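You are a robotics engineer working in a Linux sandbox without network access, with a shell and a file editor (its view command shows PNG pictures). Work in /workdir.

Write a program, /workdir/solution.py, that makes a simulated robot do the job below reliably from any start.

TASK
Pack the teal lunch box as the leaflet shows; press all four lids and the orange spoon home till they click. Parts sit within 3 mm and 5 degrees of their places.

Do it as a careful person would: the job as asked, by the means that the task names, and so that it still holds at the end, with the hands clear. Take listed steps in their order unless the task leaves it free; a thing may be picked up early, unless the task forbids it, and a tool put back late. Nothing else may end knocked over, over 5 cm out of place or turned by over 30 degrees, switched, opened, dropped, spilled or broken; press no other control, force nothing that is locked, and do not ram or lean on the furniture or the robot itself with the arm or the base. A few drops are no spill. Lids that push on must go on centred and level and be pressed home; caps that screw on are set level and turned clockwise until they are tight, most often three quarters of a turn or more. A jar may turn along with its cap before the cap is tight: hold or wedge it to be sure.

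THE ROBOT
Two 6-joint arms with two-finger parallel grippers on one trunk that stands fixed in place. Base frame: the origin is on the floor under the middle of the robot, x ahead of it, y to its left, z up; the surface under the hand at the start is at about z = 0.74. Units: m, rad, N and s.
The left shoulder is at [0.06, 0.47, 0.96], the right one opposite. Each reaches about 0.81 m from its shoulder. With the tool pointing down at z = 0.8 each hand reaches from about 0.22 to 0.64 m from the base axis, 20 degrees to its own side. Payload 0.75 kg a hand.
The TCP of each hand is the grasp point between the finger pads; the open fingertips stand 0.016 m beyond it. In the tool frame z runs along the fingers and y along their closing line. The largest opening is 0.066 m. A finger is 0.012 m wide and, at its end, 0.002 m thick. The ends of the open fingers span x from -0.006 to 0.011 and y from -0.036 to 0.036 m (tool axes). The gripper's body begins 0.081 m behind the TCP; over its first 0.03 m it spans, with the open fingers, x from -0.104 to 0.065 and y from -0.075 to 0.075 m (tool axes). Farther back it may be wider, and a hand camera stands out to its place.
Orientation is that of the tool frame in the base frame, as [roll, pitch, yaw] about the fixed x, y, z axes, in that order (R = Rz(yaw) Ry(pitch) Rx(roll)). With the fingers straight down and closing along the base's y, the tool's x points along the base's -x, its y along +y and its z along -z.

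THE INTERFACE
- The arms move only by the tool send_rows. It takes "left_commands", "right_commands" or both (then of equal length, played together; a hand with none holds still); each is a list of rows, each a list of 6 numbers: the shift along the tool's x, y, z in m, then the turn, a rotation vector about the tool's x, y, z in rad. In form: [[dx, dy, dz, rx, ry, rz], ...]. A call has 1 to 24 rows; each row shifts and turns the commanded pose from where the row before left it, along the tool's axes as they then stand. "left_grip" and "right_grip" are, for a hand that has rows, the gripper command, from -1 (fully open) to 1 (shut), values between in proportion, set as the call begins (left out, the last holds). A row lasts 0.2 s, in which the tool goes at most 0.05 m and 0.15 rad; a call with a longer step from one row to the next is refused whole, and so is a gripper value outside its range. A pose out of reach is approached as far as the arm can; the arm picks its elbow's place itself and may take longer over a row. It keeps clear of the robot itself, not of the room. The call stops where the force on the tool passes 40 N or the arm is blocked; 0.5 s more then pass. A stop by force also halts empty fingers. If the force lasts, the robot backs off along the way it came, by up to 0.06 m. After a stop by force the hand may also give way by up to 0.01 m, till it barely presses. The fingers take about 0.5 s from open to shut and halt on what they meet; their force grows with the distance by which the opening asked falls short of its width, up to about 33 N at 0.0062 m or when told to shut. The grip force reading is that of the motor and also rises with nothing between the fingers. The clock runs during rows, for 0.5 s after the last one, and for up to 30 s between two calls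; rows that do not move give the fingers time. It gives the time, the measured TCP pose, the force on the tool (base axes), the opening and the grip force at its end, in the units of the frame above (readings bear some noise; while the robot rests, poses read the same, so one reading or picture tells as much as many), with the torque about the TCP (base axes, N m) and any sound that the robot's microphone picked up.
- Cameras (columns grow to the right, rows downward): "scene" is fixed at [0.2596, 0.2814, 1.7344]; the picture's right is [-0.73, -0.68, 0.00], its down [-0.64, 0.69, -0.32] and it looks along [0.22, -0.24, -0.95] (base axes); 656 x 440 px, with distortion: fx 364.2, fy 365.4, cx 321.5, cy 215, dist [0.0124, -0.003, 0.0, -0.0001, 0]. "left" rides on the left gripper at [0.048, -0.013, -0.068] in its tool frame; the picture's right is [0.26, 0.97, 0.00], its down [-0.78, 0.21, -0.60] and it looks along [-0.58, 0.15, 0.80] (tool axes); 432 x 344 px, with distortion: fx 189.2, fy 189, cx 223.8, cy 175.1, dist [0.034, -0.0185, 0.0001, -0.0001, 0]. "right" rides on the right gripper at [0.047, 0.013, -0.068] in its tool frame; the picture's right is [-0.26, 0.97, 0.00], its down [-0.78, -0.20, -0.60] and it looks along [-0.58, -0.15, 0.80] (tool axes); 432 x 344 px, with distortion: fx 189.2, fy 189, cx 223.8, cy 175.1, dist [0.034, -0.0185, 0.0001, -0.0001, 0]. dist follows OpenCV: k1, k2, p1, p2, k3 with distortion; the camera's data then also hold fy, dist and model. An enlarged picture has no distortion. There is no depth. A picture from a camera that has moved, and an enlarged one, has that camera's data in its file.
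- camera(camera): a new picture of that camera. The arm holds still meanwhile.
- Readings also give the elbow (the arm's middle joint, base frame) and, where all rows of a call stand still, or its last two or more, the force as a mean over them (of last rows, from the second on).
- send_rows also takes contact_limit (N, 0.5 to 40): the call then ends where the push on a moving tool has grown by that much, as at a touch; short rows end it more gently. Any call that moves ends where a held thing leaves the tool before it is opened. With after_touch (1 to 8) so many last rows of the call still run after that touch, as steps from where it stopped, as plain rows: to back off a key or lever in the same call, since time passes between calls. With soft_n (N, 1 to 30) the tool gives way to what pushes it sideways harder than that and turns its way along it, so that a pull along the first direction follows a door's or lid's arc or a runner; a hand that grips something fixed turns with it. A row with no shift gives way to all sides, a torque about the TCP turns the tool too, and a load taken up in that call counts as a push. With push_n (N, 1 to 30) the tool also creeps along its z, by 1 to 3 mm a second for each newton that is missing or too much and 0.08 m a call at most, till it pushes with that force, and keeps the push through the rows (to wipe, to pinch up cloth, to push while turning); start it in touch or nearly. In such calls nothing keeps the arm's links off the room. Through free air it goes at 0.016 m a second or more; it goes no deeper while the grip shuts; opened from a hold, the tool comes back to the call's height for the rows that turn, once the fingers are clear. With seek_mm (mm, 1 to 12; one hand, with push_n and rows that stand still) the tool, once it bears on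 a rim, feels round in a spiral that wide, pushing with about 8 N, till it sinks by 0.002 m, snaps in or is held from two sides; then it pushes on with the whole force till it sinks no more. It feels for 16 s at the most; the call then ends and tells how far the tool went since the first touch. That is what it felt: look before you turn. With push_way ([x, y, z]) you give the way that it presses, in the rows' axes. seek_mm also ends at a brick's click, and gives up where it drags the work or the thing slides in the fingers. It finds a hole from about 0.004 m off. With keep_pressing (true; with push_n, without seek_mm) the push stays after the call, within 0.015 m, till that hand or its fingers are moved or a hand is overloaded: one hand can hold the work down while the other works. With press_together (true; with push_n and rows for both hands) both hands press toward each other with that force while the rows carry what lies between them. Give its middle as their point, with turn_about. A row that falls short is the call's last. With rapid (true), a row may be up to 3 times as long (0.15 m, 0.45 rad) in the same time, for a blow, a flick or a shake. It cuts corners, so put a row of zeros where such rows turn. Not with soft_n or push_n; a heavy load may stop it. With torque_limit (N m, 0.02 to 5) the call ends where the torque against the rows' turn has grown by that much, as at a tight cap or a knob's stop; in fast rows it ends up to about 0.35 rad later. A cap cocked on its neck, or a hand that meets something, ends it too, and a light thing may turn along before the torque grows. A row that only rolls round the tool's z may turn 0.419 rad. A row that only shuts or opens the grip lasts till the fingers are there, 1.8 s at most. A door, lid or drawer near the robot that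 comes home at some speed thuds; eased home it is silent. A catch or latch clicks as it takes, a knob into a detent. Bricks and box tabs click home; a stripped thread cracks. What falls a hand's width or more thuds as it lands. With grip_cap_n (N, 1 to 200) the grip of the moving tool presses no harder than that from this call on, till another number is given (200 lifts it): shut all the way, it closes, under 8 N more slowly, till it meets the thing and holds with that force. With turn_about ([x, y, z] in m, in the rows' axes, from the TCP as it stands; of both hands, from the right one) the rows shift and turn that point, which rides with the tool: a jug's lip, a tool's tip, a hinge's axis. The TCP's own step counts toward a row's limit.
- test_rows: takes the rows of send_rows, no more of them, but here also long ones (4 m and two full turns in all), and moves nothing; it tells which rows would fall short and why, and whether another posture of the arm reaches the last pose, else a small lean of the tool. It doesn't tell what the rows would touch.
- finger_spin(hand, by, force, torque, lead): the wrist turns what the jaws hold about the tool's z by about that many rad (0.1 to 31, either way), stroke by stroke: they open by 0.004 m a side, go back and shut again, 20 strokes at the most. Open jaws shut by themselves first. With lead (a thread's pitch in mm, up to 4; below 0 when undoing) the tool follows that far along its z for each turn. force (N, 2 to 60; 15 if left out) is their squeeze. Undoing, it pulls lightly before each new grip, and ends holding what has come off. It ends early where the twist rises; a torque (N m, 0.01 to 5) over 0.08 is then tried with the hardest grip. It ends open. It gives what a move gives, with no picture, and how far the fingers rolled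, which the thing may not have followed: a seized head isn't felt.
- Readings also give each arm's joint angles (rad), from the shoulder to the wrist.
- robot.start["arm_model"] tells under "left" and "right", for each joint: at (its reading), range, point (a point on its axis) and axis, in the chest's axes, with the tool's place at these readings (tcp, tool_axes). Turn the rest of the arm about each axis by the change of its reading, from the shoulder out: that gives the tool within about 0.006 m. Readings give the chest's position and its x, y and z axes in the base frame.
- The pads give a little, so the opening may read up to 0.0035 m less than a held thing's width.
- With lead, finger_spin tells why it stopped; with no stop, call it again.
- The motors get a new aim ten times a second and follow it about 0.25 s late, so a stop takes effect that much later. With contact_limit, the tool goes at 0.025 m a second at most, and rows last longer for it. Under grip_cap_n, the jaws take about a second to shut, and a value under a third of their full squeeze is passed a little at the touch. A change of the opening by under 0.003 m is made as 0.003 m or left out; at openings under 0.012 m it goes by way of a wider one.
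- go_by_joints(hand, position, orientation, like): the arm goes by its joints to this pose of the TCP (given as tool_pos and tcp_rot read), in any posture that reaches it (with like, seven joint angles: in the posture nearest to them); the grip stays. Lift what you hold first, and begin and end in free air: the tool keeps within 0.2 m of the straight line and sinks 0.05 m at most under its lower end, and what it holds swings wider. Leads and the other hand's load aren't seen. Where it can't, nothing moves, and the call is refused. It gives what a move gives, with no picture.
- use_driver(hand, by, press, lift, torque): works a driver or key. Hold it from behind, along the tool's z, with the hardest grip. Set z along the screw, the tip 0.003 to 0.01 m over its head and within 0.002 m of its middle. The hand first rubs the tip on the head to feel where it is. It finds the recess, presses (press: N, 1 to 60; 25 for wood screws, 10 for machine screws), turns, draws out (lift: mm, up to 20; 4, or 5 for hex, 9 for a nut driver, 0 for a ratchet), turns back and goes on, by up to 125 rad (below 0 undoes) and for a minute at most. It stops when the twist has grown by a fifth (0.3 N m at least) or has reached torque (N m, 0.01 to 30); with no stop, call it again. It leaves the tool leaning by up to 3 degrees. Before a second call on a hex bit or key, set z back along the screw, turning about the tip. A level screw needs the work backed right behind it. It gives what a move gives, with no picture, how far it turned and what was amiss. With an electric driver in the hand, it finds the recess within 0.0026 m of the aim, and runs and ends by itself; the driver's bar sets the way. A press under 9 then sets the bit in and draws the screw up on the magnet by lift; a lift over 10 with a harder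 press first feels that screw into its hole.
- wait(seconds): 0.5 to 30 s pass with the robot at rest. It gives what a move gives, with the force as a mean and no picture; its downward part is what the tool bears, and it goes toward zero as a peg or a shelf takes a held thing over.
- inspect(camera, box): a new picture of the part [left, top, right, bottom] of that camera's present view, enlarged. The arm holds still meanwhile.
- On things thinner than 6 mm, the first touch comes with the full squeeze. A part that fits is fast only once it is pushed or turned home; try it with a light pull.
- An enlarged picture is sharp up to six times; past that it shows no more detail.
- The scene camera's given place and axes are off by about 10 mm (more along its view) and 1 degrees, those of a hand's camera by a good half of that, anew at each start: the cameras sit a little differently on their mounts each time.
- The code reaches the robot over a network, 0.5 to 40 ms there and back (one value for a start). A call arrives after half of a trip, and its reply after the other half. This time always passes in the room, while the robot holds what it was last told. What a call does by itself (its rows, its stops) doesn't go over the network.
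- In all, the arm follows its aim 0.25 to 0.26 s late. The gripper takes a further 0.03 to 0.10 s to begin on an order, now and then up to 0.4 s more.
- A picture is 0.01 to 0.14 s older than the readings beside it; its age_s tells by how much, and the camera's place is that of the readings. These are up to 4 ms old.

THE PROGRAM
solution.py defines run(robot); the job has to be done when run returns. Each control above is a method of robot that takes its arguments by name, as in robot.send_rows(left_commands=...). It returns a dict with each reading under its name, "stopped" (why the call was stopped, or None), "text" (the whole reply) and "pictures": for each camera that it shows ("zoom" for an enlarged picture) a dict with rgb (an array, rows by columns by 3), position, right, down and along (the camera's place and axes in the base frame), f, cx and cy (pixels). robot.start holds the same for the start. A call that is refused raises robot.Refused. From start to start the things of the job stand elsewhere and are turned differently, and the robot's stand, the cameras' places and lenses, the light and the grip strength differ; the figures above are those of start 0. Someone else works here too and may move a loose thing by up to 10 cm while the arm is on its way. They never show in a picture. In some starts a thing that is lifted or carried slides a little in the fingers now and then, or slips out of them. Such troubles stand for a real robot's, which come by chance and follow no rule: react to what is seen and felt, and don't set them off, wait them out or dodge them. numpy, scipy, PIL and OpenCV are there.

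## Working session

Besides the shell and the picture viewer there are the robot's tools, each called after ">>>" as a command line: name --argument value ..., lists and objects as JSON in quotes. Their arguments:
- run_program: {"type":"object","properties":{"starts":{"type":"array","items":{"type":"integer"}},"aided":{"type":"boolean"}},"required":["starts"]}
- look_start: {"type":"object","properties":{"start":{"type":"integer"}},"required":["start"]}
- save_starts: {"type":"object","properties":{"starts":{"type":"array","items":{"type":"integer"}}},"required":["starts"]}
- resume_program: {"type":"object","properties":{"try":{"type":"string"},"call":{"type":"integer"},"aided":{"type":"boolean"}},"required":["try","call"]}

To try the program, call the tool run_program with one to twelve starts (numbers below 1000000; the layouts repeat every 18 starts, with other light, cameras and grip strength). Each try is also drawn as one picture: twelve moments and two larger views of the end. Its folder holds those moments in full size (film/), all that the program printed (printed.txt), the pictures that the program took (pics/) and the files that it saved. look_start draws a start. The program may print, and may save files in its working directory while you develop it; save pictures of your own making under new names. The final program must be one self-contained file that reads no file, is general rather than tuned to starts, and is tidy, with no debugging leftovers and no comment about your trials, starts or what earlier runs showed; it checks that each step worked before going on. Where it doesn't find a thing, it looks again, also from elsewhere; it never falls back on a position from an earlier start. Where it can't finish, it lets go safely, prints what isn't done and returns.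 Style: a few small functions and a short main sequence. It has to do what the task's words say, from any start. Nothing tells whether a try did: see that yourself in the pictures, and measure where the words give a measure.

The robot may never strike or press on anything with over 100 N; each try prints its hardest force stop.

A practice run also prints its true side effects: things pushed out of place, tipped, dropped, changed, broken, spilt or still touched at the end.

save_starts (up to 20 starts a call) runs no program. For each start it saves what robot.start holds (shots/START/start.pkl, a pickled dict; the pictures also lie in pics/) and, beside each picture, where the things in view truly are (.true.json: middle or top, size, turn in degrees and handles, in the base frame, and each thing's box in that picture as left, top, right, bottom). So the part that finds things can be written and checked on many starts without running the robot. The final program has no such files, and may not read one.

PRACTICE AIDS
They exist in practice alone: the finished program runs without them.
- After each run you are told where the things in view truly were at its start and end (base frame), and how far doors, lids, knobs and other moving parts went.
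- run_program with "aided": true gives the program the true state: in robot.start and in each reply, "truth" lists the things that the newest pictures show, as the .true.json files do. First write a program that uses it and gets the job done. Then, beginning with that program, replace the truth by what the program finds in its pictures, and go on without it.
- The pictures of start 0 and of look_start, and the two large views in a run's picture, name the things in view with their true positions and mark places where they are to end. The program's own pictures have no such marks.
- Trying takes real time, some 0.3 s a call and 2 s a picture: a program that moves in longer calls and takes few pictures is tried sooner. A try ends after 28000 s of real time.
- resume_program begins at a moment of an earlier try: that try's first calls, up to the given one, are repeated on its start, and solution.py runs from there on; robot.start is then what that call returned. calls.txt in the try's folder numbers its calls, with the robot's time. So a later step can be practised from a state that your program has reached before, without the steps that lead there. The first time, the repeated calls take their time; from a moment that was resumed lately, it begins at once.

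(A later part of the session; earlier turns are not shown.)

>>> run_program --starts '[15,2,10,12,3,7,5,4]' --aided true

```text
start 15: the program ran to its end; ended at 238 s after 161 calls; force stops 0; side effects: none; picture: runs/018_start15/film.png
truly, at the start (base frame, m): teal lunch box middle [0.492, -0.014, 0.769], turned 169.0 degrees; long divider middle [0.511, -0.294, 0.767], turned -96.0 degrees; short divider middle [0.574, -0.241, 0.767], turned -96.0 degrees; short divider middle [0.561, -0.36, 0.767], turned -96.0 degrees; green guacamole pot middle [0.563, 0.171, 0.764], turned 2.0 degrees; red salsa pot middle [0.57, 0.328, 0.764], turned 169.0 degrees; yellow queso pot middle [0.56, 0.247, 0.764], turned 2.0 degrees; foil burrito middle [0.381, 0.265, 0.762], turned 145.0 degrees; foil burrito middle [0.279, 0.266, 0.762], turned 85.0 degrees; blue ice pack middle [0.307, 0.17, 0.766], turned 2.0 degrees; mandarin middle [0.394, 0.173, 0.762], turned 2.0 degrees; green pot lid middle [0.476, 0.244, 0.749], turned 2.0 degrees; red pot lid middle [0.479, 0.168, 0.749], turned 2.0 degrees; yellow pot lid middle [0.473, 0.32, 0.749], turned 2.0 degrees; lunch box lid middle [0.349, -0.277, 0.757], turned -96.0 degrees; orange spoon middle [0.467, -0.29, 0.749], turned -96.0 degrees
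truly, at the end (base frame, m): teal lunch box middle [0.412, -0.066, 0.769], turned 173.0 degrees; long divider middle [0.511, -0.294, 0.767], turned -96.0 degrees; short divider middle [0.574, -0.241, 0.767], turned -96.0 degrees; short divider middle [0.561, -0.36, 0.767], turned -96.0 degrees; green guacamole pot middle [0.563, 0.171, 0.764], turned 2.0 degrees; red salsa pot middle [0.57, 0.328, 0.764], turned 169.0 degrees; yellow queso pot middle [0.56, 0.247, 0.764], turned 2.0 degrees; foil burrito middle [0.381, 0.265, 0.762], turned 145.0 degrees; foil burrito middle [0.279, 0.266, 0.762], turned 85.0 degrees; blue ice pack middle [0.307, 0.17, 0.766], turned 2.0 degrees; mandarin middle [0.394, 0.173, 0.762], turned 2.0 degrees; green pot lid middle [0.476, 0.244, 0.749], turned 2.0 degrees; red pot lid middle [0.479, 0.168, 0.749], turned 2.0 degrees; yellow pot lid middle [0.473, 0.32, 0.749], turned 2.0 degrees; lunch box lid middle [0.412, -0.066, 0.806], turned 173.0 degrees; orange spoon middle [0.398, -0.014, 0.807], turned 173.0 degrees

start 2: the program ran to its end; ended at 484 s after 377 calls; force stops 0; side effects: none; picture: runs/018_start2/film.png
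truly, at the start (base frame, m): teal lunch box middle [0.473, 0.042, 0.769], turned -84.0 degrees; long divider middle [0.509, -0.248, 0.767], turned -93.0 degrees; short divider middle [0.569, -0.191, 0.767], turned -93.0 degrees; short divider middle [0.563, -0.311, 0.767], turned -93.0 degrees; green guacamole pot middle [0.57, 0.234, 0.764], turned 0.0 degrees; red salsa pot middle [0.57, 0.386, 0.764], turned 0.0 degrees; yellow queso pot middle [0.57, 0.31, 0.764], turned 0.0 degrees; foil burrito middle [0.4, 0.355, 0.762], turned -90.0 degrees; foil burrito middle [0.325, 0.355, 0.762], turned -90.0 degrees; blue ice pack middle [0.315, 0.242, 0.766], turned 0.0 degrees; mandarin middle [0.402, 0.242, 0.762], turned 0.0 degrees; green pot lid middle [0.486, 0.31, 0.749], turned 0.0 degrees; red pot lid middle [0.486, 0.234, 0.749], turned 0.0 degrees; yellow pot lid middle [0.486, 0.386, 0.749], turned 0.0 degrees; lunch box lid middle [0.346, -0.24, 0.757], turned -93.0 degrees; orange spoon middle [0.472, -0.203, 0.749], turned -98.0 degrees
truly, at the end (base frame, m): teal lunch box middle [0.371, 0.025, 0.769], turned -88.0 degrees; long divider middle [0.509, -0.248, 0.767], turned -93.0 degrees; short divider middle [0.569, -0.191, 0.767], turned -93.0 degrees; short divider middle [0.563, -0.311, 0.767], turned -93.0 degrees; green guacamole pot middle [0.57, 0.234, 0.764], turned 0.0 degrees; red salsa pot middle [0.57, 0.386, 0.764], turned 0.0 degrees; yellow queso pot middle [0.57, 0.31, 0.764], turned 0.0 degrees; foil burrito middle [0.4, 0.355, 0.762], turned -90.0 degrees; foil burrito middle [0.325, 0.355, 0.762], turned -90.0 degrees; blue ice pack middle [0.315, 0.242, 0.766], turned 0.0 degrees; mandarin middle [0.402, 0.242, 0.762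], turned 0.0 degrees; green pot lid middle [0.486, 0.31, 0.749], turned 0.0 degrees; red pot lid middle [0.486, 0.234, 0.749], turned 0.0 degrees; yellow pot lid middle [0.486, 0.386, 0.749], turned 0.0 degrees; lunch box lid middle [0.371, 0.025, 0.806], turned -88.0 degrees; orange spoon middle [0.322, 0.003, 0.807], turned -88.0 degrees

start 10: the program ran to its end; ended at 115 s after 79 calls; force stops 0; side effects: none; picture: runs/018_start10/film.png
truly, at the start (base frame, m): teal lunch box middle [0.506, -0.013, 0.769], turned 177.0 degrees; long divider middle [0.507, -0.282, 0.767], turned -94.0 degrees; short divider middle [0.568, -0.226, 0.767], turned -94.0 degrees; short divider middle [0.56, -0.345, 0.767], turned -94.0 degrees; green guacamole pot middle [0.57, 0.175, 0.764], turned 4.0 degrees; red salsa pot middle [0.558, 0.327, 0.764], turned 4.0 degrees; yellow queso pot middle [0.564, 0.251, 0.764], turned 4.0 degrees; foil burrito middle [0.391, 0.283, 0.762], turned -86.0 degrees; foil burrito middle [0.316, 0.277, 0.762], turned -86.0 degrees; blue ice pack middle [0.303, 0.173, 0.766], turned -43.0 degrees; mandarin middle [0.402, 0.17, 0.762], turned 4.0 degrees; green pot lid middle [0.48, 0.245, 0.749], turned 4.0 degrees; red pot lid middle [0.486, 0.169, 0.749], turned 4.0 degrees; yellow pot lid middle [0.474, 0.32, 0.749], turned 4.0 degrees; lunch box lid middle [0.345, -0.272, 0.757], turned -94.0 degrees; orange spoon middle [0.463, -0.28, 0.749], turned -94.0 degrees
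truly, at the end (base frame, m): teal lunch box middle [0.506, -0.013, 0.769], turned 176.0 degrees; long divider middle [0.507, -0.282, 0.767], turned -94.0 degrees; short divider middle [0.568, -0.226, 0.767], turned -94.0 degrees; short divider middle [0.56, -0.345, 0.767], turned -94.0 degrees; green guacamole pot middle [0.57, 0.175, 0.764], turned 4.0 degrees; red salsa pot middle [0.558, 0.327, 0.764], turned 4.0 degrees; yellow queso pot middle [0.564, 0.251, 0.764], turned 4.0 degrees; foil burrito middle [0.391, 0.283, 0.762], turned -86.0 degrees; foil burrito middle [0.316, 0.277, 0.762], turned -86.0 degrees; blue ice pack middle [0.303, 0.173, 0.766], turned -43.0 degrees; mandarin middle [0.402, 0.17, 0.762], turned 4.0 degrees; green pot lid middle [0.48, 0.245, 0.749], turned 4.0 degrees; red pot lid middle [0.486, 0.169, 0.749], turned 4.0 degrees; yellow pot lid middle [0.474, 0.32, 0.749], turned 4.0 degrees; lunch box lid middle [0.506, -0.013, 0.806], turned 176.0 degrees; orange spoon middle [0.463, -0.28, 0.749], turned -94.0 degrees

start 12: the program ran to its end; ended at 189 s after 137 calls; force stops 0; side effects: none; picture: runs/018_start12/film.png
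truly, at the start (base frame, m): teal lunch box middle [0.475, 0.045, 0.769], turned -90.0 degrees; long divider middle [0.502, -0.233, 0.767], turned -87.0 degrees; short divider middle [0.555, -0.17, 0.767], turned -87.0 degrees; short divider middle [0.562, -0.289, 0.767], turned -87.0 degrees; green guacamole pot middle [0.576, 0.226, 0.764], turned 0.0 degrees; red salsa pot middle [0.577, 0.378, 0.764], turned 0.0 degrees; yellow queso pot middle [0.576, 0.302, 0.764], turned 0.0 degrees; foil burrito middle [0.424, 0.341, 0.762], turned -83.0 degrees; foil burrito middle [0.312, 0.321, 0.762], turned 120.0 degrees; blue ice pack middle [0.321, 0.236, 0.766], turned 0.0 degrees; mandarin middle [0.408, 0.235, 0.762], turned 0.0 degrees; green pot lid middle [0.492, 0.303, 0.749], turned 0.0 degrees; red pot lid middle [0.492, 0.227, 0.749], turned 0.0 degrees; yellow pot lid middle [0.493, 0.379, 0.749], turned 0.0 degrees; lunch box lid middle [0.339, -0.243, 0.757], turned -87.0 degrees; orange spoon middle [0.458, -0.236, 0.749], turned -87.0 degrees
truly, at the end (base frame, m): teal lunch box middle [0.362, 0.023, 0.769], turned -89.0 degrees; long divider middle [0.502, -0.233, 0.767], turned -87.0 degrees; short divider middle [0.555, -0.17, 0.767], turned -87.0 degrees; short divider middle [0.562, -0.289, 0.767], turned -87.0 degrees; green guacamole pot middle [0.576, 0.226, 0.764], turned 0.0 degrees; red salsa pot middle [0.577, 0.378, 0.764], turned 0.0 degrees; yellow queso pot middle [0.576, 0.302, 0.764], turned 0.0 degrees; foil burrito middle [0.424, 0.341, 0.762], turned -83.0 degrees; foil burrito middle [0.312, 0.321, 0.762], turned 120.0 degrees; blue ice pack middle [0.321, 0.236, 0.766], turned 0.0 degrees; mandarin middle [0.408, 0.235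, 0.762], turned 0.0 degrees; green pot lid middle [0.492, 0.303, 0.749], turned 0.0 degrees; red pot lid middle [0.492, 0.227, 0.749], turned 0.0 degrees; yellow pot lid middle [0.493, 0.379, 0.749], turned 0.0 degrees; lunch box lid middle [0.362, 0.023, 0.806], turned -89.0 degrees; orange spoon middle [0.313, 0.002, 0.807], turned -88.0 degrees

start 3: the program ran to its end; ended at 360 s after 228 calls; force stops 0; side effects: none; picture: runs/018_start3/film.png
truly, at the start (base frame, m): teal lunch box middle [0.532, 0.136, 0.769], turned -93.0 degrees; long divider middle [0.571, -0.142, 0.767], turned -87.0 degrees; short divider middle [0.625, -0.079, 0.767], turned -87.0 degrees; short divider middle [0.63, -0.199, 0.767], turned -87.0 degrees; green guacamole pot middle [0.624, 0.324, 0.764], turned -1.0 degrees; red salsa pot middle [0.626, 0.476, 0.764], turned -1.0 degrees; yellow queso pot middle [0.625, 0.4, 0.764], turned -1.0 degrees; foil burrito middle [0.455, 0.447, 0.762], turned -91.0 degrees; foil burrito middle [0.38, 0.448, 0.762], turned -91.0 degrees; blue ice pack middle [0.36, 0.32, 0.766], turned -150.0 degrees; mandarin middle [0.456, 0.334, 0.762], turned -1.0 degrees; green pot lid middle [0.541, 0.401, 0.749], turned -1.0 degrees; red pot lid middle [0.54, 0.325, 0.749], turned -1.0 degrees; yellow pot lid middle [0.542, 0.477, 0.749], turned -1.0 degrees; lunch box lid middle [0.408, -0.15, 0.757], turned -87.0 degrees; orange spoon middle [0.527, -0.144, 0.749], turned -87.0 degrees
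truly, at the end (base frame, m): teal lunch box middle [0.422, 0.115, 0.769], turned -85.0 degrees; long divider middle [0.433, 0.115, 0.767], turned -85.0 degrees; short divider middle [0.39, 0.106, 0.767], turned -175.0 degrees; short divider middle [0.657, -0.197, 0.75], turned -88.0 degrees; green guacamole pot middle [0.624, 0.324, 0.764], turned -1.0 degrees; red salsa pot middle [0.626, 0.476, 0.764], turned -1.0 degrees; yellow queso pot middle [0.625, 0.4, 0.764], turned -1.0 degrees; foil burrito middle [0.455, 0.447, 0.762], turned -91.0 degrees; foil burrito middle [0.38, 0.448, 0.762], turned -91.0 degrees; blue ice pack middle [0.36, 0.32, 0.766], turned -150.0 degrees; mandarin middle [0.456, 0.334, 0.762], turned -1.0 degrees; green pot lid middle [0.541, 0.401, 0.749], turned -1.0 degrees; red pot lid middle [0.54, 0.325, 0.749], turned -1.0 degrees; yellow pot lid middle [0.542, 0.477, 0.749], turned -1.0 degrees; lunch box lid middle [0.405, -0.153, 0.757], turned -89.0 degrees; orange spoon middle [0.53, -0.149, 0.749], turned -86.0 degrees

start 7: the program ran to its end; ended at 322 s after 226 calls; force stops 0; side effects: none; picture: runs/018_start7/film.png
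truly, at the start (base frame, m): teal lunch box middle [0.47, -0.015, 0.769], turned 19.0 degrees; long divider middle [0.524, -0.283, 0.767], turned -87.0 degrees; short divider middle [0.578, -0.221, 0.767], turned -87.0 degrees; short divider middle [0.583, -0.341, 0.767], turned -87.0 degrees; green guacamole pot middle [0.573, 0.176, 0.764], turned 5.0 degrees; red salsa pot middle [0.561, 0.328, 0.764], turned 5.0 degrees; yellow queso pot middle [0.567, 0.252, 0.764], turned 5.0 degrees; foil burrito middle [0.394, 0.283, 0.762], turned -85.0 degrees; foil burrito middle [0.319, 0.277, 0.762], turned -85.0 degrees; blue ice pack middle [0.308, 0.171, 0.766], turned -32.0 degrees; mandarin middle [0.405, 0.171, 0.762], turned 5.0 degrees; green pot lid middle [0.484, 0.245, 0.749], turned 5.0 degrees; red pot lid middle [0.49, 0.17, 0.749], turned 5.0 degrees; yellow pot lid middle [0.478, 0.321, 0.749], turned 5.0 degrees; lunch box lid middle [0.361, -0.291, 0.757], turned -87.0 degrees; orange spoon middle [0.48, -0.285, 0.749], turned -87.0 degrees
truly, at the end (base frame, m): teal lunch box middle [0.406, 0.024, 0.769], turned -2.0 degrees; long divider middle [0.406, 0.035, 0.767], turned -2.0 degrees; short divider middle [0.443, -0.01, 0.767], turned -91.0 degrees; short divider middle [0.411, -0.009, 0.767], turned -92.0 degrees; green guacamole pot middle [0.573, 0.176, 0.764], turned 5.0 degrees; red salsa pot middle [0.561, 0.328, 0.764], turned 5.0 degrees; yellow queso pot middle [0.567, 0.252, 0.764], turned 5.0 degrees; foil burrito middle [0.394, 0.283, 0.762], turned -85.0 degrees; foil burrito middle [0.352, -0.032, 0.762], turned -2.0 degrees; blue ice pack middle [0.308, 0.171, 0.766], turned -32.0 degrees; mandarin middle [0.405, 0.171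, 0.762], turned 5.0 degrees; green pot lid middle [0.484, 0.245, 0.749], turned 5.0 degrees; red pot lid middle [0.49, 0.17, 0.749], turned 5.0 degrees; yellow pot lid middle [0.478, 0.321, 0.749], turned 5.0 degrees; lunch box lid middle [0.358, -0.291, 0.757], turned -87.0 degrees; orange spoon middle [0.477, -0.286, 0.749], turned -87.0 degrees

start 5: the program ran to its end; ended at 523 s after 358 calls; force stops 0; side effects: lunch roll0 is still touched; picture: runs/018_start5/film.png
truly, at the start (base frame, m): teal lunch box middle [0.522, 0.01, 0.769], turned -91.0 degrees; long divider middle [0.56, -0.289, 0.767], turned -86.0 degrees; short divider middle [0.613, -0.225, 0.767], turned -86.0 degrees; short divider middle [0.62, -0.345, 0.767], turned -86.0 degrees; green guacamole pot middle [0.62, 0.184, 0.764], turned 0.0 degrees; red salsa pot middle [0.62, 0.336, 0.764], turned 0.0 degrees; yellow queso pot middle [0.62, 0.26, 0.764], turned 0.0 degrees; foil burrito middle [0.45, 0.305, 0.762], turned -90.0 degrees; foil burrito middle [0.388, 0.301, 0.762], turned -74.0 degrees; blue ice pack middle [0.384, 0.194, 0.766], turned 118.0 degrees; mandarin middle [0.452, 0.192, 0.762], turned 0.0 degrees; green pot lid middle [0.536, 0.26, 0.749], turned 0.0 degrees; red pot lid middle [0.536, 0.184, 0.749], turned 0.0 degrees; yellow pot lid middle [0.536, 0.336, 0.749], turned 0.0 degrees; lunch box lid middle [0.397, -0.299, 0.757], turned -86.0 degrees; orange spoon middle [0.516, -0.292, 0.749], turned -86.0 degrees
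truly, at the end (base frame, m): teal lunch box middle [0.411, -0.039, 0.769], turned -85.0 degrees; long divider middle [0.421, -0.038, 0.767], turned -84.0 degrees; short divider middle [0.379, -0.047, 0.767], turned -175.0 degrees; short divider middle [0.623, -0.344, 0.767], turned -86.0 degrees; green guacamole pot middle [0.62, 0.184, 0.764], turned 0.0 degrees; red salsa pot middle [0.62, 0.336, 0.764], turned 0.0 degrees; yellow queso pot middle [0.62, 0.26, 0.764], turned 0.0 degrees; foil burrito middle [0.362, 0.016, 0.847], turned -84.0 degrees; foil burrito middle [0.384, 0.301, 0.762], turned -77.0 degrees; blue ice pack middle [0.384, 0.194, 0.766], turned 118.0 degrees; mandarin middle [0.452, 0.192, 0.762], turned 0.0 degrees; green pot lid middle [0.536, 0.26, 0.749], turned 0.0 degrees; red pot lid middle [0.536, 0.184, 0.749], turned 0.0 degrees; yellow pot lid middle [0.536, 0.336, 0.749], turned 0.0 degrees; lunch box lid middle [0.398, -0.299, 0.757], turned -86.0 degrees; orange spoon middle [0.517, -0.291, 0.749], turned -86.0 degrees

start 4: the program ran to its end; ended at 201 s after 123 calls; force stops 0; side effects: none; picture: runs/018_start4/film.png
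truly, at the start (base frame, m): teal lunch box middle [0.501, 0.148, 0.769], turned -34.0 degrees; long divider middle [0.498, -0.137, 0.767], turned -89.0 degrees; short divider middle [0.553, -0.076, 0.767], turned -89.0 degrees; short divider middle [0.556, -0.196, 0.767], turned -89.0 degrees; green guacamole pot middle [0.587, 0.34, 0.764], turned -4.0 degrees; red salsa pot middle [0.588, 0.488, 0.764], turned 21.0 degrees; yellow queso pot middle [0.57, 0.41, 0.764], turned 0.0 degrees; foil burrito middle [0.4, 0.455, 0.762], turned -90.0 degrees; foil burrito middle [0.325, 0.455, 0.762], turned -90.0 degrees; blue ice pack middle [0.315, 0.342, 0.766], turned 0.0 degrees; mandarin middle [0.402, 0.342, 0.762], turned 0.0 degrees; green pot lid middle [0.486, 0.41, 0.749], turned 0.0 degrees; red pot lid middle [0.486, 0.334, 0.749], turned 0.0 degrees; yellow pot lid middle [0.486, 0.486, 0.749], turned 0.0 degrees; lunch box lid middle [0.335, -0.141, 0.757], turned -89.0 degrees; orange spoon middle [0.454, -0.139, 0.749], turned -89.0 degrees
truly, at the end (base frame, m): teal lunch box middle [0.331, 0.124, 0.769], turned -86.0 degrees; long divider middle [0.342, 0.125, 0.767], turned -86.0 degrees; short divider middle [0.554, -0.076, 0.767], turned -89.0 degrees; short divider middle [0.556, -0.196, 0.767], turned -89.0 degrees; green guacamole pot middle [0.587, 0.34, 0.764], turned -4.0 degrees; red salsa pot middle [0.588, 0.488, 0.764], turned 21.0 degrees; yellow queso pot middle [0.57, 0.41, 0.764], turned 0.0 degrees; foil burrito middle [0.4, 0.455, 0.762], turned -90.0 degrees; foil burrito middle [0.325, 0.455, 0.762], turned -90.0 degrees; blue ice pack middle [0.315, 0.342, 0.766], turned 0.0 degrees; mandarin middle [0.402, 0.342,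 0.762], turned 0.0 degrees; green pot lid middle [0.486, 0.41, 0.749], turned 0.0 degrees; red pot lid middle [0.486, 0.334, 0.749], turned 0.0 degrees; yellow pot lid middle [0.486, 0.486, 0.749], turned 0.0 degrees; lunch box lid middle [0.335, -0.141, 0.757], turned -89.0 degrees; orange spoon middle [0.454, -0.138, 0.749], turned -89.0 degrees
```

```bash
cd /workdir; for k in 15 10 12; do echo "=== $k"; ./lg 018_start$k | cut -c1-200; done
```

```text
=== 15
17 look r [1.9 -4.3 2 0.7 -0.1 1.2] tealunbox:.79/52
17 seek -> True cpu 5.9
18 look l [0 -0.7 1.4 -0.3 -0.1 -0.1] tealunbox:.85/171
19 look r [-0.2 0.3 0.3 0 -0.1 0.1] tealunbox:.74/85
19 choose_stand -> (array([497.6 , -21.4]), 168, ('right', '[112.5 48 48] [0 0 -90]', array([413.6 , -69.3]), 174)) cpu 0.4
22 look r [2.7 -7.1 2.9 -0.6 -0.5 0.1] tealunbox:.73/52
27 look r [0.1 0.3 0.3 -0.1 0 0] tealunbox:.71/47
29 lower True [-0.9 -1.7 -2.1 -0.4 0.3 -0.5]
30 creep 1 [-0.3 -1 -0.4]
31 grip r 0 -> 2.6 31.1
35 find_again teal lunch box
38 look s [0.1 -0.1 0.4 0 0 0]
38 look s [-0.1 -0.1 -0.1 0 0 0] tealunbox:.79/97
38 seek -> True cpu 3.4
38 choose_stand -> (array([419, -73]), 173, None) cpu 0.4
38 fetch lunch box lid
38 choose_grip -> ('[0 0 12] [0 0 0]', '.] [0 0 0]') cpu 0.1
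41 look r [-1.7 2.6 -0.8 0.5 0 -0.5] tealunbox:.68/91 lunboxlid:.63/154
41 TROUBLE lunch box lid: the lunch box lid lies the other way round
43 choose_stand -> (array([419.4, -73.8]), 173, None) cpu 0.4
43 fetch lunch box lid
43 choose_grip -> ('[0 0 12] [0 0 180]', '[0 0 180]') cpu 0.1
46 look r [-0.2 -0.1 -0.1 -0.1 0 0] tealunbox:.72/90 lunboxlid:.91/148
52 look r [0.6 0.8 0.1 -0.1 -0.2 -0.1] tealunbox:.81/28 lunboxlid:.81/162
54 lower True [-0.8 0.6 0.9 0 0.1 -0.1]
55 grip r 0 -> 15.3 31.7
56 deliver lunch box lid
58 look l [0.2 1.1 -0.9 0.3 0.5 -0.5] s [0.2 -0.2 -2.1 0 0 0] tealunbox:.86/333 lunboxlid:.77/86
58 choose_seat -> (0, np.float64(0)) cpu 0
62 look l [0 0 0 0 0 0] r [0.7 1.9 1.3 0 0.2 0.1] s [0 0 0 0 0 0] tealunbox:.57/75 lunboxlid:.73/486
62  in box [1.1 2.4 77.1 1.2 -0.3 -0.5] tilt [1] map-true [0.4 -1 1.7]
62 choose_seat -> (0, np.float64(0)) cpu 0
67 look l [0 0 0 0 0 0] r [0.1 0.2 -0.5 0 -0.1 0] s [0 0 0 0 0 0] tealunbox:.54/50 lunboxlid:.74/494
67  in box [1 1.4 58.9 0.6 0.1 0.6] tilt [0] map-true [0.2 -0.8 0.5]
75 look l [0 0 0 0 0 0] r [0.6 -0.1 -0.6 0 0.1 0] s [0 0 0 0 0 0] tealunbox:.46/71 lunboxlid:.76/493
75  in box [-0.4 -0.4 61.7 -0.5 -0.4 -0.2] tilt [1] map-true [-0.4 -1.2 0.3]
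77 lower True [0.6 0.4 2.3 0.3 0.5 -0.2]
80 look l [0 0 0 0 0 0] r [0.7 -0.6 -0.2 0.4 0 0.2] s [0 0 0 0 0 0] tealunbox:.68/14 lunboxlid:.69/499
80  in box [-1.3 -0.2 52.8 -0.3 -0.3 0.1] tilt [0] map-true [-1.4 -0.1 -0.6]
87 !! {'heard': 'snap'} ['heard: snap']
88 press [-1.3 -0.5 -0.8 -0.1 0.1 -0.1] 0.4:2 0.3:8 0.2:10 0.1:16 -0.1:20 -0.2:23 -1.2:28* -0.8:-3
94 look l [0.1 -0.1 -0.2 0 0 0] r [0.2 -0.7 -0.1 0.3 0.3 0.1] tealunbox:.80/14 lunboxlid:.75/461
94 END lunch box lid [0 0 0] clicked true [0 0 37] yaw -0 tilt [0] map-true [0 0 -0.4]
94 fetch orange spoon
94 choose_grip -> ('[-20 0 5] [-24 0 180]', '[-24 0 180]') cpu 0.1
97 look r [0.2 -0.8 3.5 1.1 0.1 0.9] oraspo:.85/29
102 look r [0.5 0.7 -1.7 0.1 -0.2 -0.1] oraspo:.82/40
107 lower True [-0.8 2.8 -0.8 0.6 0.8 -0.3]
110 creep 3 [-3.4 -0.2 -1.4]
111 grip r 0 -> 10.9 31.5
112 deliver orange spoon
112 choose_seat -> (0, np.float64(0)) cpu 0
115 look l [-0.2 -0.4 0.1 0.1 -0.3 -0.1] r [1.8 -0.9 -1.3 -0.6 -0.7 -0.8] tealunbox:.80/14 oraspo:.78/111
115  in box [21.4 -48.5 93.6 1 1.2 -0.5] tilt [1] map-true [-0.3 -0.9 1.6]
115 choose_seat -> (0, np.float64(0.4)) cpu 0
120 look l [-0.1 -0.3 -0.2 0 -0.1 -0.1] r [0.3 -0.3 0.3 0 0 0.2] tealunbox:.83/13 oraspo:.80/106
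120  in box [21.2 -49.5 73.9 -0.3 -0.7 0.1] tilt [1] map-true [0.3 -0.7 1.9]
126 look l [0.6 -1.7 -0.1 0 0 0.2] r [0.7 -0.4 0.1 0 0.1 0.4] tealunbox:.81/12 oraspo:.81/102
126  in box [20.9 -51.4 74.7 0.1 0.6 0.1] tilt [0] map-true [-0.1 -1.6 2.7]
134 look l [0.2 -0.5 0 0 0 0.2] r [0.6 -0.4 -0.3 -0.1 0.2 0] tealunbox:.81/13 oraspo:.79/103
134  in box [18.9 -50.5 72.5 0.3 -0.2 -0.4] tilt [1] map-true [0 -1.5 2.5]
144 look l [0.1 -0.3 0.4 0 0 0.1] r [0.4 -0.2 -0.4 0.1 0.1 0] tealunbox:.77/12 oraspo:.84/104
144  in box [20.1 -49.5 73.7 -0.1 -0.2 0] tilt [1] map-true [0.3 -1.6 1.6]
145 lower False [1.6 1.6 9.8 0.2 0.2 0.2]
147 look l [-0.3 -0.3 -0.1 0 0 0] r [-0.1 -0.3 0.4 0 -0.3 -0.1] tealunbox:.83/12 oraspo:.87/101
147  in box [19.1 -52 69.9 -0.3 0.2 0] tilt [0] map-true [0 -1 1.9]
153 !! {'heard': 'snap'} ['heard: snap']
154 press [-1.8 -1 -6.6 1.9 3 -1.7] 0:6 -0.4:11 -2.2:11 -5.6:14 -5.8:19 -6.7:21* -6.3:1
160 look l [-0.8 -0.3 -0.1 0 0 0.1] r [-0.5 -0.1 0.2 0 0 0] tealunbox:.83/12 oraspo:.89/93
160 END orange spoon [0 0 0] clicked true [20.2 -49.9 38] yaw -0 tilt [0] map-true [0.7 -0.6 -1]
162 look r [3 -3.5 -1.2 0.1 -0.1 0.6] tealunbox:.82/12 oraspo:.81/44
162 cpu 42.2
=== 10
16 look r [0.3 -0.1 0.8 0.3 -0.3 -0.1] tealunbox:.86/169
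16 choose_stand -> (array([512.5, -11.3]), 177, None) cpu 0.4
16 choose_stand -> (array([512.5, -11.3]), 177, None) cpu 0.3
16 fetch lunch box lid
16 choose_grip -> ('[0 0 14.8] [-35 0 180]', '[-35 0 180]') cpu 0.1
19 look r [4.3 -1.6 -0.9 -1.1 -0.2 -0.4] tealunbox:.59/47 lunboxlid:.86/150
25 look r [-0.7 -0.6 -0.1 -0.1 0.1 0] tealunbox:.57/42 lunboxlid:.81/141
28 lower True [0.2 0.9 0.2 -0.5 0.2 -0.3]
29 grip r 0 -> 15.4 32.8
30 deliver lunch box lid
32 look l [1.6 0.5 0.7 -0.1 -0.1 0] s [-0.6 -0.1 2.3 0 0.1 0.2] tealunbox:.92/354 lunboxlid:.00/12
32 choose_seat -> (0, np.float64(0)) cpu 0
36 look l [0 0 0 0 0 0] r [-3.3 0.5 -4.4 -0.5 -0.4 0] s [0 0 0 0 0 0] tealunbox:.81/48 lunboxlid:.71/564
36  in box [2.1 5.6 61.1 1.8 -0.4 0.4] tilt [2] map-true [0.3 -0.9 -0.3]
36 choose_seat -> (0, np.float64(0)) cpu 0
42 look l [0 0 0 0 0 0] r [-0.2 -0.1 -0.3 0 0 -0.1] s [0 0 0 0 0 0] tealunbox:.50/68 lunboxlid:.66/576
42  in box [-0.4 1.4 61.2 0.4 0.1 -0.2] tilt [0] map-true [-0.2 -0.7 -0.2]
47 look l [0 0 0 0 0 0] r [-0.9 0.1 0.3 0 -0.2 0.1] s [0 0 0 0 0 0] tealunbox:.42/53 lunboxlid:.67/574
47  in box [0.8 0.1 61.8 0.1 0.4 0.2] tilt [0] map-true [0.8 0.1 0.4]
49 lower True [-0.6 1 3.3 -0.6 -0.3 0]
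52 look l [0 0 0 0 0 0] r [0.4 -0.1 0.9 0.3 0.3 -0.1] s [0 0 0 0 0 0] tealunbox:.68/18 lunboxlid:.70/564
52  in box [0.4 -0.8 54.7 0.2 -0.3 0.2] tilt [0] map-true [1.3 0.1 1.3]
57 !! {'heard': 'snap'} ['heard: snap']
58 press [-0.2 -2 -2.1 3.5 4 -2.3] -0.7:3 -0.8:10 -0.9:14 -1:18 -2.3:24* -2.1:-2
64 look l [0.2 0 -0.2 0 0 0] r [0.8 -0.1 -1.1 0.1 0 0.2] tealunbox:.82/14 lunboxlid:.72/431
64 END lunch box lid [0 0 0] clicked true [0 0 37] yaw 0 tilt [0] map-true [0 0 -0.4]
64 fetch orange spoon
64 TROUBLE orange spoon: no grip reaches both the thing and its place
66 choose_stand -> (array([511.8, -11.5]), 177, None) cpu 0.3
66 fetch orange spoon
66 TROUBLE orange spoon: no grip reaches both the thing and its place
68 choose_stand -> (array([511.8, -11.5]), 177, None) cpu 0.3
68 fetch orange spoon
68 TROUBLE orange spoon: no grip reaches both the thing and its place
70 choose_stand -> (array([511.8, -11.5]), 177, None) cpu 0.4
70 fetch orange spoon
70 TROUBLE orange spoon: no grip reaches both the thing and its place
72 choose_stand -> (array([511.8, -11.5]), 177, None) cpu 0.4
72 fetch orange spoon
72 TROUBLE orange spoon: no grip reaches both the thing and its place
74 choose_stand -> (array([511.8, -11.5]), 177, None) cpu 0.4
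74 fetch orange spoon
74 TROUBLE orange spoon: no grip reaches both the thing and its place
76 choose_stand -> (array([511.8, -11.5]), 177, None) cpu 0.4
76 fetch orange spoon
76 TROUBLE orange spoon: no grip reaches both the thing and its place
78 choose_stand -> (array([511.8, -11.5]), 177, None) cpu 0.3
78 fetch orange spoon
78 TROUBLE orange spoon: no grip reaches both the thing and its place
80 choose_stand -> (array([511.8, -11.5]), 177, None) cpu 0.4
80 fetch orange spoon
80 TROUBLE orange spoon: no grip reaches both the thing and its place
80 Traceback (most recent call last):
  File "solution.py", line 1711, in run
    try: main(TAP)
         ~~~~^^^^^
  File "solution.py", line 1723, in main
    pack(b, job, jobs[k + 1:])
    ~~~~^^^^^^^^^^^^^^^^^^^^^^
  File "solution.py", line 1538, in pack
    raise Trouble(f"the {job.thing.name} could not be packed")
<run_path>.Trouble: the orange spoon could not be packed

80 cpu 30.7
=== 12
19 look l [-0.3 0.2 -0.7 0 0 -0.1] tealunbox:.63/60
21 lower True [-0.4 -0.8 0.3 -0.4 0 -0.1]
22 grip l 0 -> 2.5 30.7
26 find_again teal lunch box
29 look s [-0.1 0 1.3 0 0 0]
29 look s [0 0 0.3 0 0 0] tealunbox:.86/76
29 seek -> True cpu 2
29 choose_stand -> (array([342.4, 35.1]), -89, None) cpu 0.3
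29 fetch lunch box lid
29 choose_grip -> ('[0 0 13] [-12 0 180]', '[-12 0 180]') cpu 0.1
32 look r [-3.2 1.9 -1.6 1.4 0.8 1.2] tealunbox:.70/79 lunboxlid:.76/131
40 look r [0.1 0.6 0 -0.1 0.1 0.1] tealunbox:.56/81 lunboxlid:.82/157
42 lower True [0.2 1.7 0.2 -0.4 0.1 0.2]
43 grip r 0 -> 15.5 30.9
44 deliver lunch box lid
46 look l [0 1 1.1 0.3 0.3 0.3] s [0.1 -0.7 -8.9 -0.1 0 0] tealunbox:.84/266 lunboxlid:.71/202
46 choose_seat -> (0, np.float64(0)) cpu 0
50 look l [0 0 0 0 0 0] r [1.5 -0.3 2 -0.4 -1 -0.6] s [0 0 0 0 0 0] tealunbox:.60/80 lunboxlid:.70/462
50  in box [8 -1.7 72.7 0.8 -2.4 -0.4] tilt [2] map-true [0.5 0.3 0.3]
50 choose_seat -> (0, np.float64(0)) cpu 0
56 look l [0 0 0 0 0 0] r [-0.2 0.2 1 0 0.6 -0.3] s [0 0 0 0 0 0] tealunbox:.32/46 lunboxlid:.71/475
56  in box [-1.1 -1.6 61.5 -0.7 0.1 0] tilt [0] map-true [-0.1 -0.4 2.1]
66 look l [0 0 0 0 0 0] r [-0.5 0.4 -0.2 0 -0.1 0] s [0 0 0 0 0 0] tealunbox:.41/45 lunboxlid:.72/474
66  in box [-0.4 -1.5 60.6 -0.1 -0.2 0.4] tilt [0] map-true [-0.4 -0.4 1.2]
71 look l [0 0 0 0 0 0] r [-0.3 0.7 0.1 -0.1 -0.3 0.1] s [0 0 0 0 0 0] tealunbox:.42/46 lunboxlid:.71/470
71  in box [-0.2 -0.6 62 0.4 -0.2 0.7] tilt [0] map-true [-1.2 -0.7 1.6]
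73 lower True [0 2.4 4.3 -0.1 -0.2 0.6]
76 look l [0 0 0 0 0 0] r [0.4 -1.1 -0.3 0.2 0.4 -0.1] s [0 0 0 0 0 0] tealunbox:.61/15 lunboxlid:.69/477
76  in box [-1.3 0.2 54.6 -0.6 0.3 0.2] tilt [0] map-true [-0.3 0.3 1.2]
82 !! {'heard': 'snap'} ['heard: snap']
83 press [-0.5 -1 -0.8 -1.2 -0.6 0.5] 0.5:2 0.1:8 -0.1:12 -0.1:14 -0.3:19 -1.4:23* -0.7:-3
89 look l [-0.1 -0.1 0.2 -0.1 0 -0.1] r [0.6 -1.4 -0.2 0 -0.1 0.1] tealunbox:.79/15 lunboxlid:.75/437
89 END lunch box lid [0 0 0] clicked true [0 0 37] yaw -0 tilt [0] map-true [0 0 -0.4]
89 fetch orange spoon
89 choose_grip -> ('[-20 0 4] [-12 0 180]', '[-12 0 180]') cpu 0.1
92 look r [1.1 -0.3 0.4 -0.3 0 -0.1] oraspo:.91/41
98 look r [-0.1 0.3 -0.5 0 0.2 0] oraspo:.89/42
103 lower True [-4.3 -0.6 -1.8 -0.7 0.8 0]
106 creep 3 [0.8 0.2 -0.1]
107 grip r 0 -> 10.8 31.1
108 deliver orange spoon
108 choose_seat -> (0, np.float64(0)) cpu 0
111 look l [-0.1 0.1 -0.6 0.1 -0.1 -0.1] r [-0.2 -0.9 -0.8 0.3 0 -0.5] tealunbox:.60/15 oraspo:.80/99
111  in box [25.2 -51.6 89.5 0.7 -1.1 -0.4] tilt [0] map-true [0.3 0.8 0.5]
111 choose_seat -> (0, np.float64(0)) cpu 0
116 look l [0 0 -1.1 -0.1 -0.2 -0.1] r [-0.2 0.1 0.2 0 0 0] tealunbox:.78/14 oraspo:.83/99
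116  in box [19.8 -49.9 76.2 0.2 0 0.8] tilt [1] map-true [0.9 0.4 0.2]
119 look l [0 0.2 -0.4 0 -0.1 0] r [0 0 0 0 0.1 0] tealunbox:.78/14 oraspo:.88/99
119  in box [21.4 -50.4 73.1 -0.1 0.1 0.9] tilt [1] map-true [0.5 0 1.1]
121 lower True [-0.3 -0.7 3.7 -0.2 0.3 0.3]
123 look l [0.1 -0.1 0.1 0 0 0] r [-0.1 0.3 0.2 0 0 0] tealunbox:.76/15 oraspo:.84/83
123  in box [20.9 -50.4 63.2 -0.2 -0.7 0.3] tilt [0] map-true [-0.1 -1 0.2]
129 !! {'heard': 'snap'} ['heard: snap']
130 press [-0.2 0.2 -1.1 -0.2 -0.8 0.2] 0.3:7 0.2:8 0.2:11 0.1:13 -0.1:17 -1.1:19* -0.9:-0
136 look l [-1.1 0.5 -0.3 0 -0.1 0.1] r [-0.3 0.1 0 -0.2 0 0.1] tealunbox:.74/15 oraspo:.88/79
136 END orange spoon [0 0 0] clicked true [20.1 -49.4 38] yaw 1 tilt [0] map-true [1.3 -0.8 -1]
138 look r [-2.2 -0.2 -3.1 0.4 -0.6 -0.1] tealunbox:.73/14 oraspo:.76/50
138 cpu 36.4
```

```bash
cd /workdir; for k in 2 4; do echo "=== $k"; ./lg 018_start$k -q | cut -c1-200; done
```

```text
=== 2
26 lower True [-1.2 -0.3 -1.8 0 0 -0.6]
27 creep 1 [-0.7 1.4 -0.7]
32 find_again teal lunch box
35 choose_stand -> (array([377.2, 17.1]), -88, None) cpu 0.3
35 fetch lunch box lid
35 choose_grip -> ('[0 0 13] [-12 0 180]', '[-12 0 180]') cpu 0.1
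46 lower True [1.6 -0.1 1.3 -0.3 0 -0.1]
49 creep 3 [-3 -1.8 -1.9]
68 TROUBLE lunch box lid: the teal lunch box is not where it was
70 take_stock
71 find_again teal lunch box
92 TROUBLE lunch box lid: the teal lunch box is not where it was
94 take_stock
95 find_again teal lunch box
137 lower True [-0.6 1.6 3.8 -0.2 -0.1 0.1]
147 !! {'heard': 'snap'} ['heard: snap']
148 press [-0.8 -0.8 -1.8 -1.2 -1.4 0.8] -0.3:3 -0.5:7 -0.7:13 -0.8:16 -0.9:22 -0.9:22 -2:30* -1.7:-2
154 END lunch box lid [0 0 0] clicked true [0 0 37] yaw -0 tilt [0] map-true [0 0 -0.4]
154 fetch orange spoon
154 choose_grip -> ('[-20 0 4] [-12 0 180]', '[-12 0 180]') cpu 0.1
168 lower True [-1.1 1.7 0.1 -0.3 0.3 -0.1]
171 creep 3 [2.5 0.9 1.1]
193 lower False [0.1 2.9 7.4 0.6 0.5 -0.2]
204 press [-0.5 0 -3 -0.1 -0.2 0] -0.2:3 -0.2:6 -3:10 -3.1:16 -3.1:18 -3.1:22 -3.2:25 -3.3:32 -3.1:1
210 END orange spoon [4.2 3.9 3.9] true [17.3 -49.6 39] yaw -0 tilt [4] map-true [-1 -1.3 1.9]
210 tamp orange spoon
217 lower True [0.6 0.6 1.4 -0.2 -0.5 0]
227 press [0.1 -0.1 1.1 -0.6 -1.2 1] -0.5:4 -0.6:10 -0.7:14 -0.7:18 -0.7:18 -0.8:23 -0.7:32 -0.8:38 -0.8:39 1:-0
231 END orange spoon [4.1 3.6 4.1] true [17.3 -49.6 39] yaw -0 tilt [4] map-true [-0.9 -1.3 1.6]
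231 tamp orange spoon
236 lower True [-1.3 -0.2 1 -0.6 -0.1 0.2]
246 press [-0.2 -0.6 -0.1 -0.1 -0.8 0.6] -0.1:5 -0.2:8 -0.3:11 -0.3:16 -0.3:18 -0.4:23 -0.5:27 -0.5:34 -0.6:37 -0.2:4
250 END orange spoon [3.9 3.4 4] true [17.3 -49.6 39] yaw -0 tilt [4] map-true [-0.7 -1.2 1.4]
252 choose_stand -> (array([378.9, 12.3]), -88, None) cpu 0.3
252 fetch orange spoon
252 choose_grip -> ('[-20 0 4] [-12 0 180]', '[-12 0 180]') cpu 0.1
261 lower True [0.1 -0.7 -0.3 -0.7 -0.2 0.7]
276 lower False [-0.3 3.5 6.4 0.6 0.1 -0.4]
287 press [0.2 0.1 -0.5 -0.3 -0.6 0.4] 0.3:5 0.2:10 0.2:12 -0.1:16 -1.1:22 -1.2:27 -1.2:31 -1.4:32 -0.3:6
293 END orange spoon [3.6 5.2 2.4] true [17.3 -49.6 41] yaw -0 tilt [2] map-true [-0.5 -1.3 1.2]
293 tamp orange spoon
298 lower True [-0.1 0.6 1.5 -0.3 0 0.2]
308 press [0.2 -2.2 0.1 -1.3 -1.6 1.3] -1.4:2 -1.6:6 -1.8:12 -1.9:18 -1.9:21 -1.9:26 -1.9:29 -2:32 -2:38 0.1:-0
312 END orange spoon [3 5 2.7] true [19.3 -49.7 41] yaw -0 tilt [2] map-true [-1.8 -1.4 1]
312 tamp orange spoon
319 lower True [0.4 1.4 1.5 -0.1 -0.1 0]
329 press [0.1 -0.6 -0.2 -0.4 -1 0.7] 0:6 -0.1:8 -1.6:11 -1.8:16 -1.9:21 -1.9:23 -2:29 -2:35 -2.1:38 -0.3:2
333 END orange spoon [3.3 5 3.1] true [19.3 -49.7 41] yaw -0 tilt [2] map-true [-2 -1 1]
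335 choose_stand -> (array([379.2, 11.3]), -88, None) cpu 0.4
335 fetch orange spoon
335 choose_grip -> ('[-20 0 4] [-12 0 180]', '[-12 0 180]') cpu 0.1
347 lower True [0.9 -1.1 -1 -0.5 0.1 -0.2]
362 lower True [-0.2 0.3 3.7 0.3 0.6 -0.3]
369 !! {'heard': 'snap'} ['heard: snap']
370 press [0 -0.8 -1.3 -0.1 0 -0.1] 0:4 -0.2:11 -0.2:13 -0.3:17 -1.4:17* -1.4:-0
376 END orange spoon [0 0 0] clicked true [20.3 -49.7 38] yaw -0 tilt [0] map-true [0.3 -0.9 -1]
378 cpu 78.5
=== 4
28 choose_stand -> (array([474.4, 153.3]), -34, ('left', '[-35 -77.5 48] [0 0 0]', array([330.4, 129.3]), -88)) cpu 0.9
40 lower True [-1.8 3.1 -3.2 0.4 -0.3 -0.2]
41 creep 1 [-0.4 0.5 -0.2]
47 find_again teal lunch box
50 fetch long divider
50 choose_grip -> ('[65 0 31.9] [-24 0 180]', '[-24 0 180]') cpu 0.1
67 lower True [-2.3 -1 -2.2 -0.4 0.4 -0.1]
70 creep 3 [1.3 0.3 -1.6]
100 lower True [1 -0.1 1.4 -0.6 -1.2 0.4]
108 END long divider [2.1 0 0] true [-0.2 11 -2] yaw 0 tilt [0] map-true [-1.6 0.6 0.4]
108 fetch short divider
108 TROUBLE short divider: no grip reaches both the thing and its place
110 choose_stand -> (array([304, 128.3]), -86, None) cpu 0.6
110 fetch short divider
110 TROUBLE short divider: no grip reaches both the thing and its place
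112 choose_stand -> (array([304, 128.3]), -86, None) cpu 0.6
112 fetch short divider
112 TROUBLE short divider: no grip reaches both the thing and its place
114 choose_stand -> (array([304, 128.3]), -86, None) cpu 0.7
114 fetch short divider
114 TROUBLE short divider: no grip reaches both the thing and its place
116 choose_stand -> (array([304, 128.3]), -86, None) cpu 0.7
116 fetch short divider
116 TROUBLE short divider: no grip reaches both the thing and its place
118 choose_stand -> (array([304, 128.3]), -86, None) cpu 0.7
118 fetch short divider
118 TROUBLE short divider: no grip reaches both the thing and its place
120 choose_stand -> (array([304, 128.3]), -86, None) cpu 0.7
120 fetch short divider
120 TROUBLE short divider: no grip reaches both the thing and its place
122 choose_stand -> (array([304, 128.3]), -86, None) cpu 0.7
122 fetch short divider
122 TROUBLE short divider: no grip reaches both the thing and its place
124 choose_stand -> (array([304, 128.3]), -86, None) cpu 0.6
124 fetch short divider
124 TROUBLE short divider: no grip reaches both the thing and its place
124 Traceback (most recent call last):
  File "solution.py", line 1711, in run
    try: main(TAP)
         ~~~~^^^^^
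  File "solution.py", line 1723, in main
    pack(b, job, jobs[k + 1:])
    ~~~~^^^^^^^^^^^^^^^^^^^^^^
  File "solution.py", line 1538, in pack
    raise Trouble(f"the {job.thing.name} could not be packed")
<run_path>.Trouble: the short divider could not be packed

124 cpu 39.3
```

```bash
cd /workdir; for k in 3 7; do echo "=== $k"; ./lg 018_start$k -q | cut -c1-200; done
```

```text
=== 3
19 choose_stand -> (array([528.2, 145.4]), -92, ('left', '[-112.5 -40 48] [0 0 90]', array([408.2, 113.5]), -86)) cpu 0.8
31 lower True [-1 1.4 -1.6 -0.2 0.1 -0.1]
32 creep 1 [-0.5 0.8 0]
37 find_again teal lunch box
40 fetch long divider
40 choose_grip -> ('[65 0 32.8] [-35 0 180]', '[-35 0 180]') cpu 0.1
50 lower True [-5.7 -1.8 -4 -0.2 1.3 -0.1]
53 creep 3 [0.2 1.1 1.7]
87 lower True [2.1 2 2.5 -0.1 -0.1 0.1]
95 END long divider [2.5 0 0] true [0 11.1 -2] yaw 0 tilt [0] map-true [-1.9 0.9 0.4]
95 fetch short divider
95 choose_grip -> ('[16 0 33.3] [-43 -16 180]', '[-43 0 180]') cpu 0.2
105 lower True [-3.5 0.4 -2.8 -0.4 0.6 -0.1]
108 creep 3 [-2.2 0.4 -3.7]
146 lower True [1.5 -0.1 3.4 0.1 0.1 0]
154 END short divider [1.8 0 0] true [6.2 -32.7 -2] yaw -90 tilt [0, 78] map-true [1 1.5 0.4]
154 fetch short divider
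154 choose_grip -> ('[16 0 32.8] [-35 -5 180]', '[-35 0 180]') cpu 0.1
157 TROUBLE short divider: the short divider is not where it was
159 take_stock
164 find_again short divider
186 choose_stand -> (array([417.6, 123.9]), -85, None) cpu 0.6
186 fetch short divider
186 choose_grip -> ('[16 0 31.9] [-24 0 180]', '[-24 0 180]') cpu 0.2
197 TROUBLE short divider: the short divider is not where it was
199 take_stock
204 find_again short divider
217 choose_stand -> (array([416.8, 123.6]), -85, None) cpu 0.6
217 fetch short divider
217 TROUBLE short divider: no grip reaches both the thing and its place
219 choose_stand -> (array([416.8, 123.6]), -85, None) cpu 0.6
219 fetch short divider
219 TROUBLE short divider: no grip reaches both the thing and its place
221 choose_stand -> (array([416.8, 123.6]), -85, None) cpu 0.6
221 fetch short divider
221 TROUBLE short divider: no grip reaches both the thing and its place
223 choose_stand -> (array([416.8, 123.6]), -85, None) cpu 0.6
223 fetch short divider
223 TROUBLE short divider: no grip reaches both the thing and its place
225 choose_stand -> (array([416.8, 123.6]), -85, None) cpu 0.6
225 fetch short divider
225 TROUBLE short divider: no grip reaches both the thing and its place
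227 choose_stand -> (array([416.8, 123.6]), -85, None) cpu 0.6
227 fetch short divider
227 TROUBLE short divider: no grip reaches both the thing and its place
229 choose_stand -> (array([416.8, 123.6]), -85, None) cpu 0.6
229 fetch short divider
229 TROUBLE short divider: no grip reaches both the thing and its place
229 Traceback (most recent call last):
  File "solution.py", line 1711, in run
    try: main(TAP)
         ~~~~^^^^^
  File "solution.py", line 1723, in main
    pack(b, job, jobs[k + 1:])
    ~~~~^^^^^^^^^^^^^^^^^^^^^^
  File "solution.py", line 1538, in pack
    raise Trouble(f"the {job.thing.name} could not be packed")
<run_path>.Trouble: the short divider could not be packed

229 cpu 58.9
=== 7
16 choose_stand -> (array([469.4, -27.8]), 18, ('right', '[-75 -77.5 48] [0 0 0]', array([397.4, 12.2]), 0)) cpu 1.1
22 lower True [1.5 -0.1 1.8 1 0 -0.5]
25 creep 3 [1 -0.2 -1.2]
30 find_again teal lunch box
33 fetch long divider
33 choose_grip -> ('[-20 0 31.9] [-24 0 0]', '[-24 0 0]') cpu 0.1
46 lower True [-1.2 -0.6 -0.6 0.1 0.3 -0.2]
71 lower True [0.6 0.5 1.9 -0.1 0.1 0]
79 END long divider [0.8 0 0] true [0.8 11 -2] yaw 0 tilt [0] map-true [-1.4 -0.1 0.4]
79 fetch short divider
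79 choose_grip -> ('[0 0 31] [-12 0 180]', '[-12 0 180]') cpu 0.1
90 lower True [-1.7 -0.2 -2.6 0.3 0.7 -0.6]
92 creep 2 [1.1 0.8 0.3]
114 lower True [-1.2 0.2 4.1 -0.5 0.4 -0.4]
122 END short divider [1.3 0 0] true [7.2 -32.8 -2] yaw -90 tilt [0, 0] map-true [-0.9 1.5 0.4]
122 fetch short divider
122 choose_grip -> ('[0 0 31.9] [-24 0 0]', '[-24 0 0]') cpu 0.2
132 lower True [-0.8 0.8 -0.6 -0.4 -0.1 0.1]
155 lower True [-0.5 -0.6 1.5 -0.7 -0.1 -0.1]
163 END short divider [1.7 0 0] true [38.1 -31.7 -2] yaw -89 tilt [0, 0] map-true [0 -2.5 0.4]
163 fetch foil burrito
163 choose_grip -> ('[0 0 15] [0 0 0]', '[0 -24 0]') cpu 0.1
177 lower True [-2 2.3 3.1 -0.1 -0.1 0.3]
178 creep 1 [0 -0.1 0.8]
197 lower True [-0.9 1.3 -1.3 0.9 0.2 0.1]
202 creep 3 [1.4 -1.4 2]
203 lower True [2.1 -0.8 1 -0.3 0.5 0.2]
211 END foil burrito [3.1 1.6 0.4] true [-52 -57.9 -7] yaw -0 tilt [2, 11] map-true [0.2 0.8 2]
211 TROUBLE foil burrito: the foil burrito does not sit right
213 choose_stand -> (array([407.2, 7.8]), -2, None) cpu 0.6
213 fetch foil burrito
213 TROUBLE foil burrito: no grip reaches both the thing and its place
215 choose_stand -> (array([407.2, 7.8]), -2, None) cpu 0.6
215 fetch foil burrito
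215 TROUBLE foil burrito: no grip reaches both the thing and its place
217 choose_stand -> (array([407.2, 7.8]), -2, None) cpu 0.7
217 fetch foil burrito
217 TROUBLE foil burrito: no grip reaches both the thing and its place
219 choose_stand -> (array([407.2, 7.8]), -2, None) cpu 0.7
219 fetch foil burrito
219 TROUBLE foil burrito: no grip reaches both the thing and its place
221 choose_stand -> (array([407.2, 7.8]), -2, None) cpu 0.7
221 fetch foil burrito
221 TROUBLE foil burrito: no grip reaches both the thing and its place
223 choose_stand -> (array([407.2, 7.8]), -2, None) cpu 0.6
223 fetch foil burrito
223 TROUBLE foil burrito: no grip reaches both the thing and its place
225 choose_stand -> (array([407.2, 7.8]), -2, None) cpu 0.6
225 fetch foil burrito
225 TROUBLE foil burrito: no grip reaches both the thing and its place
227 choose_stand -> (array([407.2, 7.8]), -2, None) cpu 0.6
227 fetch foil burrito
227 TROUBLE foil burrito: no grip reaches both the thing and its place
227 Traceback (most recent call last):
  File "solution.py", line 1711, in run
    try: main(TAP)
         ~~~~^^^^^
  File "solution.py", line 1723, in main
    pack(b, job, jobs[k + 1:])
    ~~~~^^^^^^^^^^^^^^^^^^^^^^
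  File "solution.py", line 1538, in pack
    raise Trouble(f"the {job.thing.name} could not be packed")
<run_path>.Trouble: the foil burrito could not be packed

227 cpu 52.6
```

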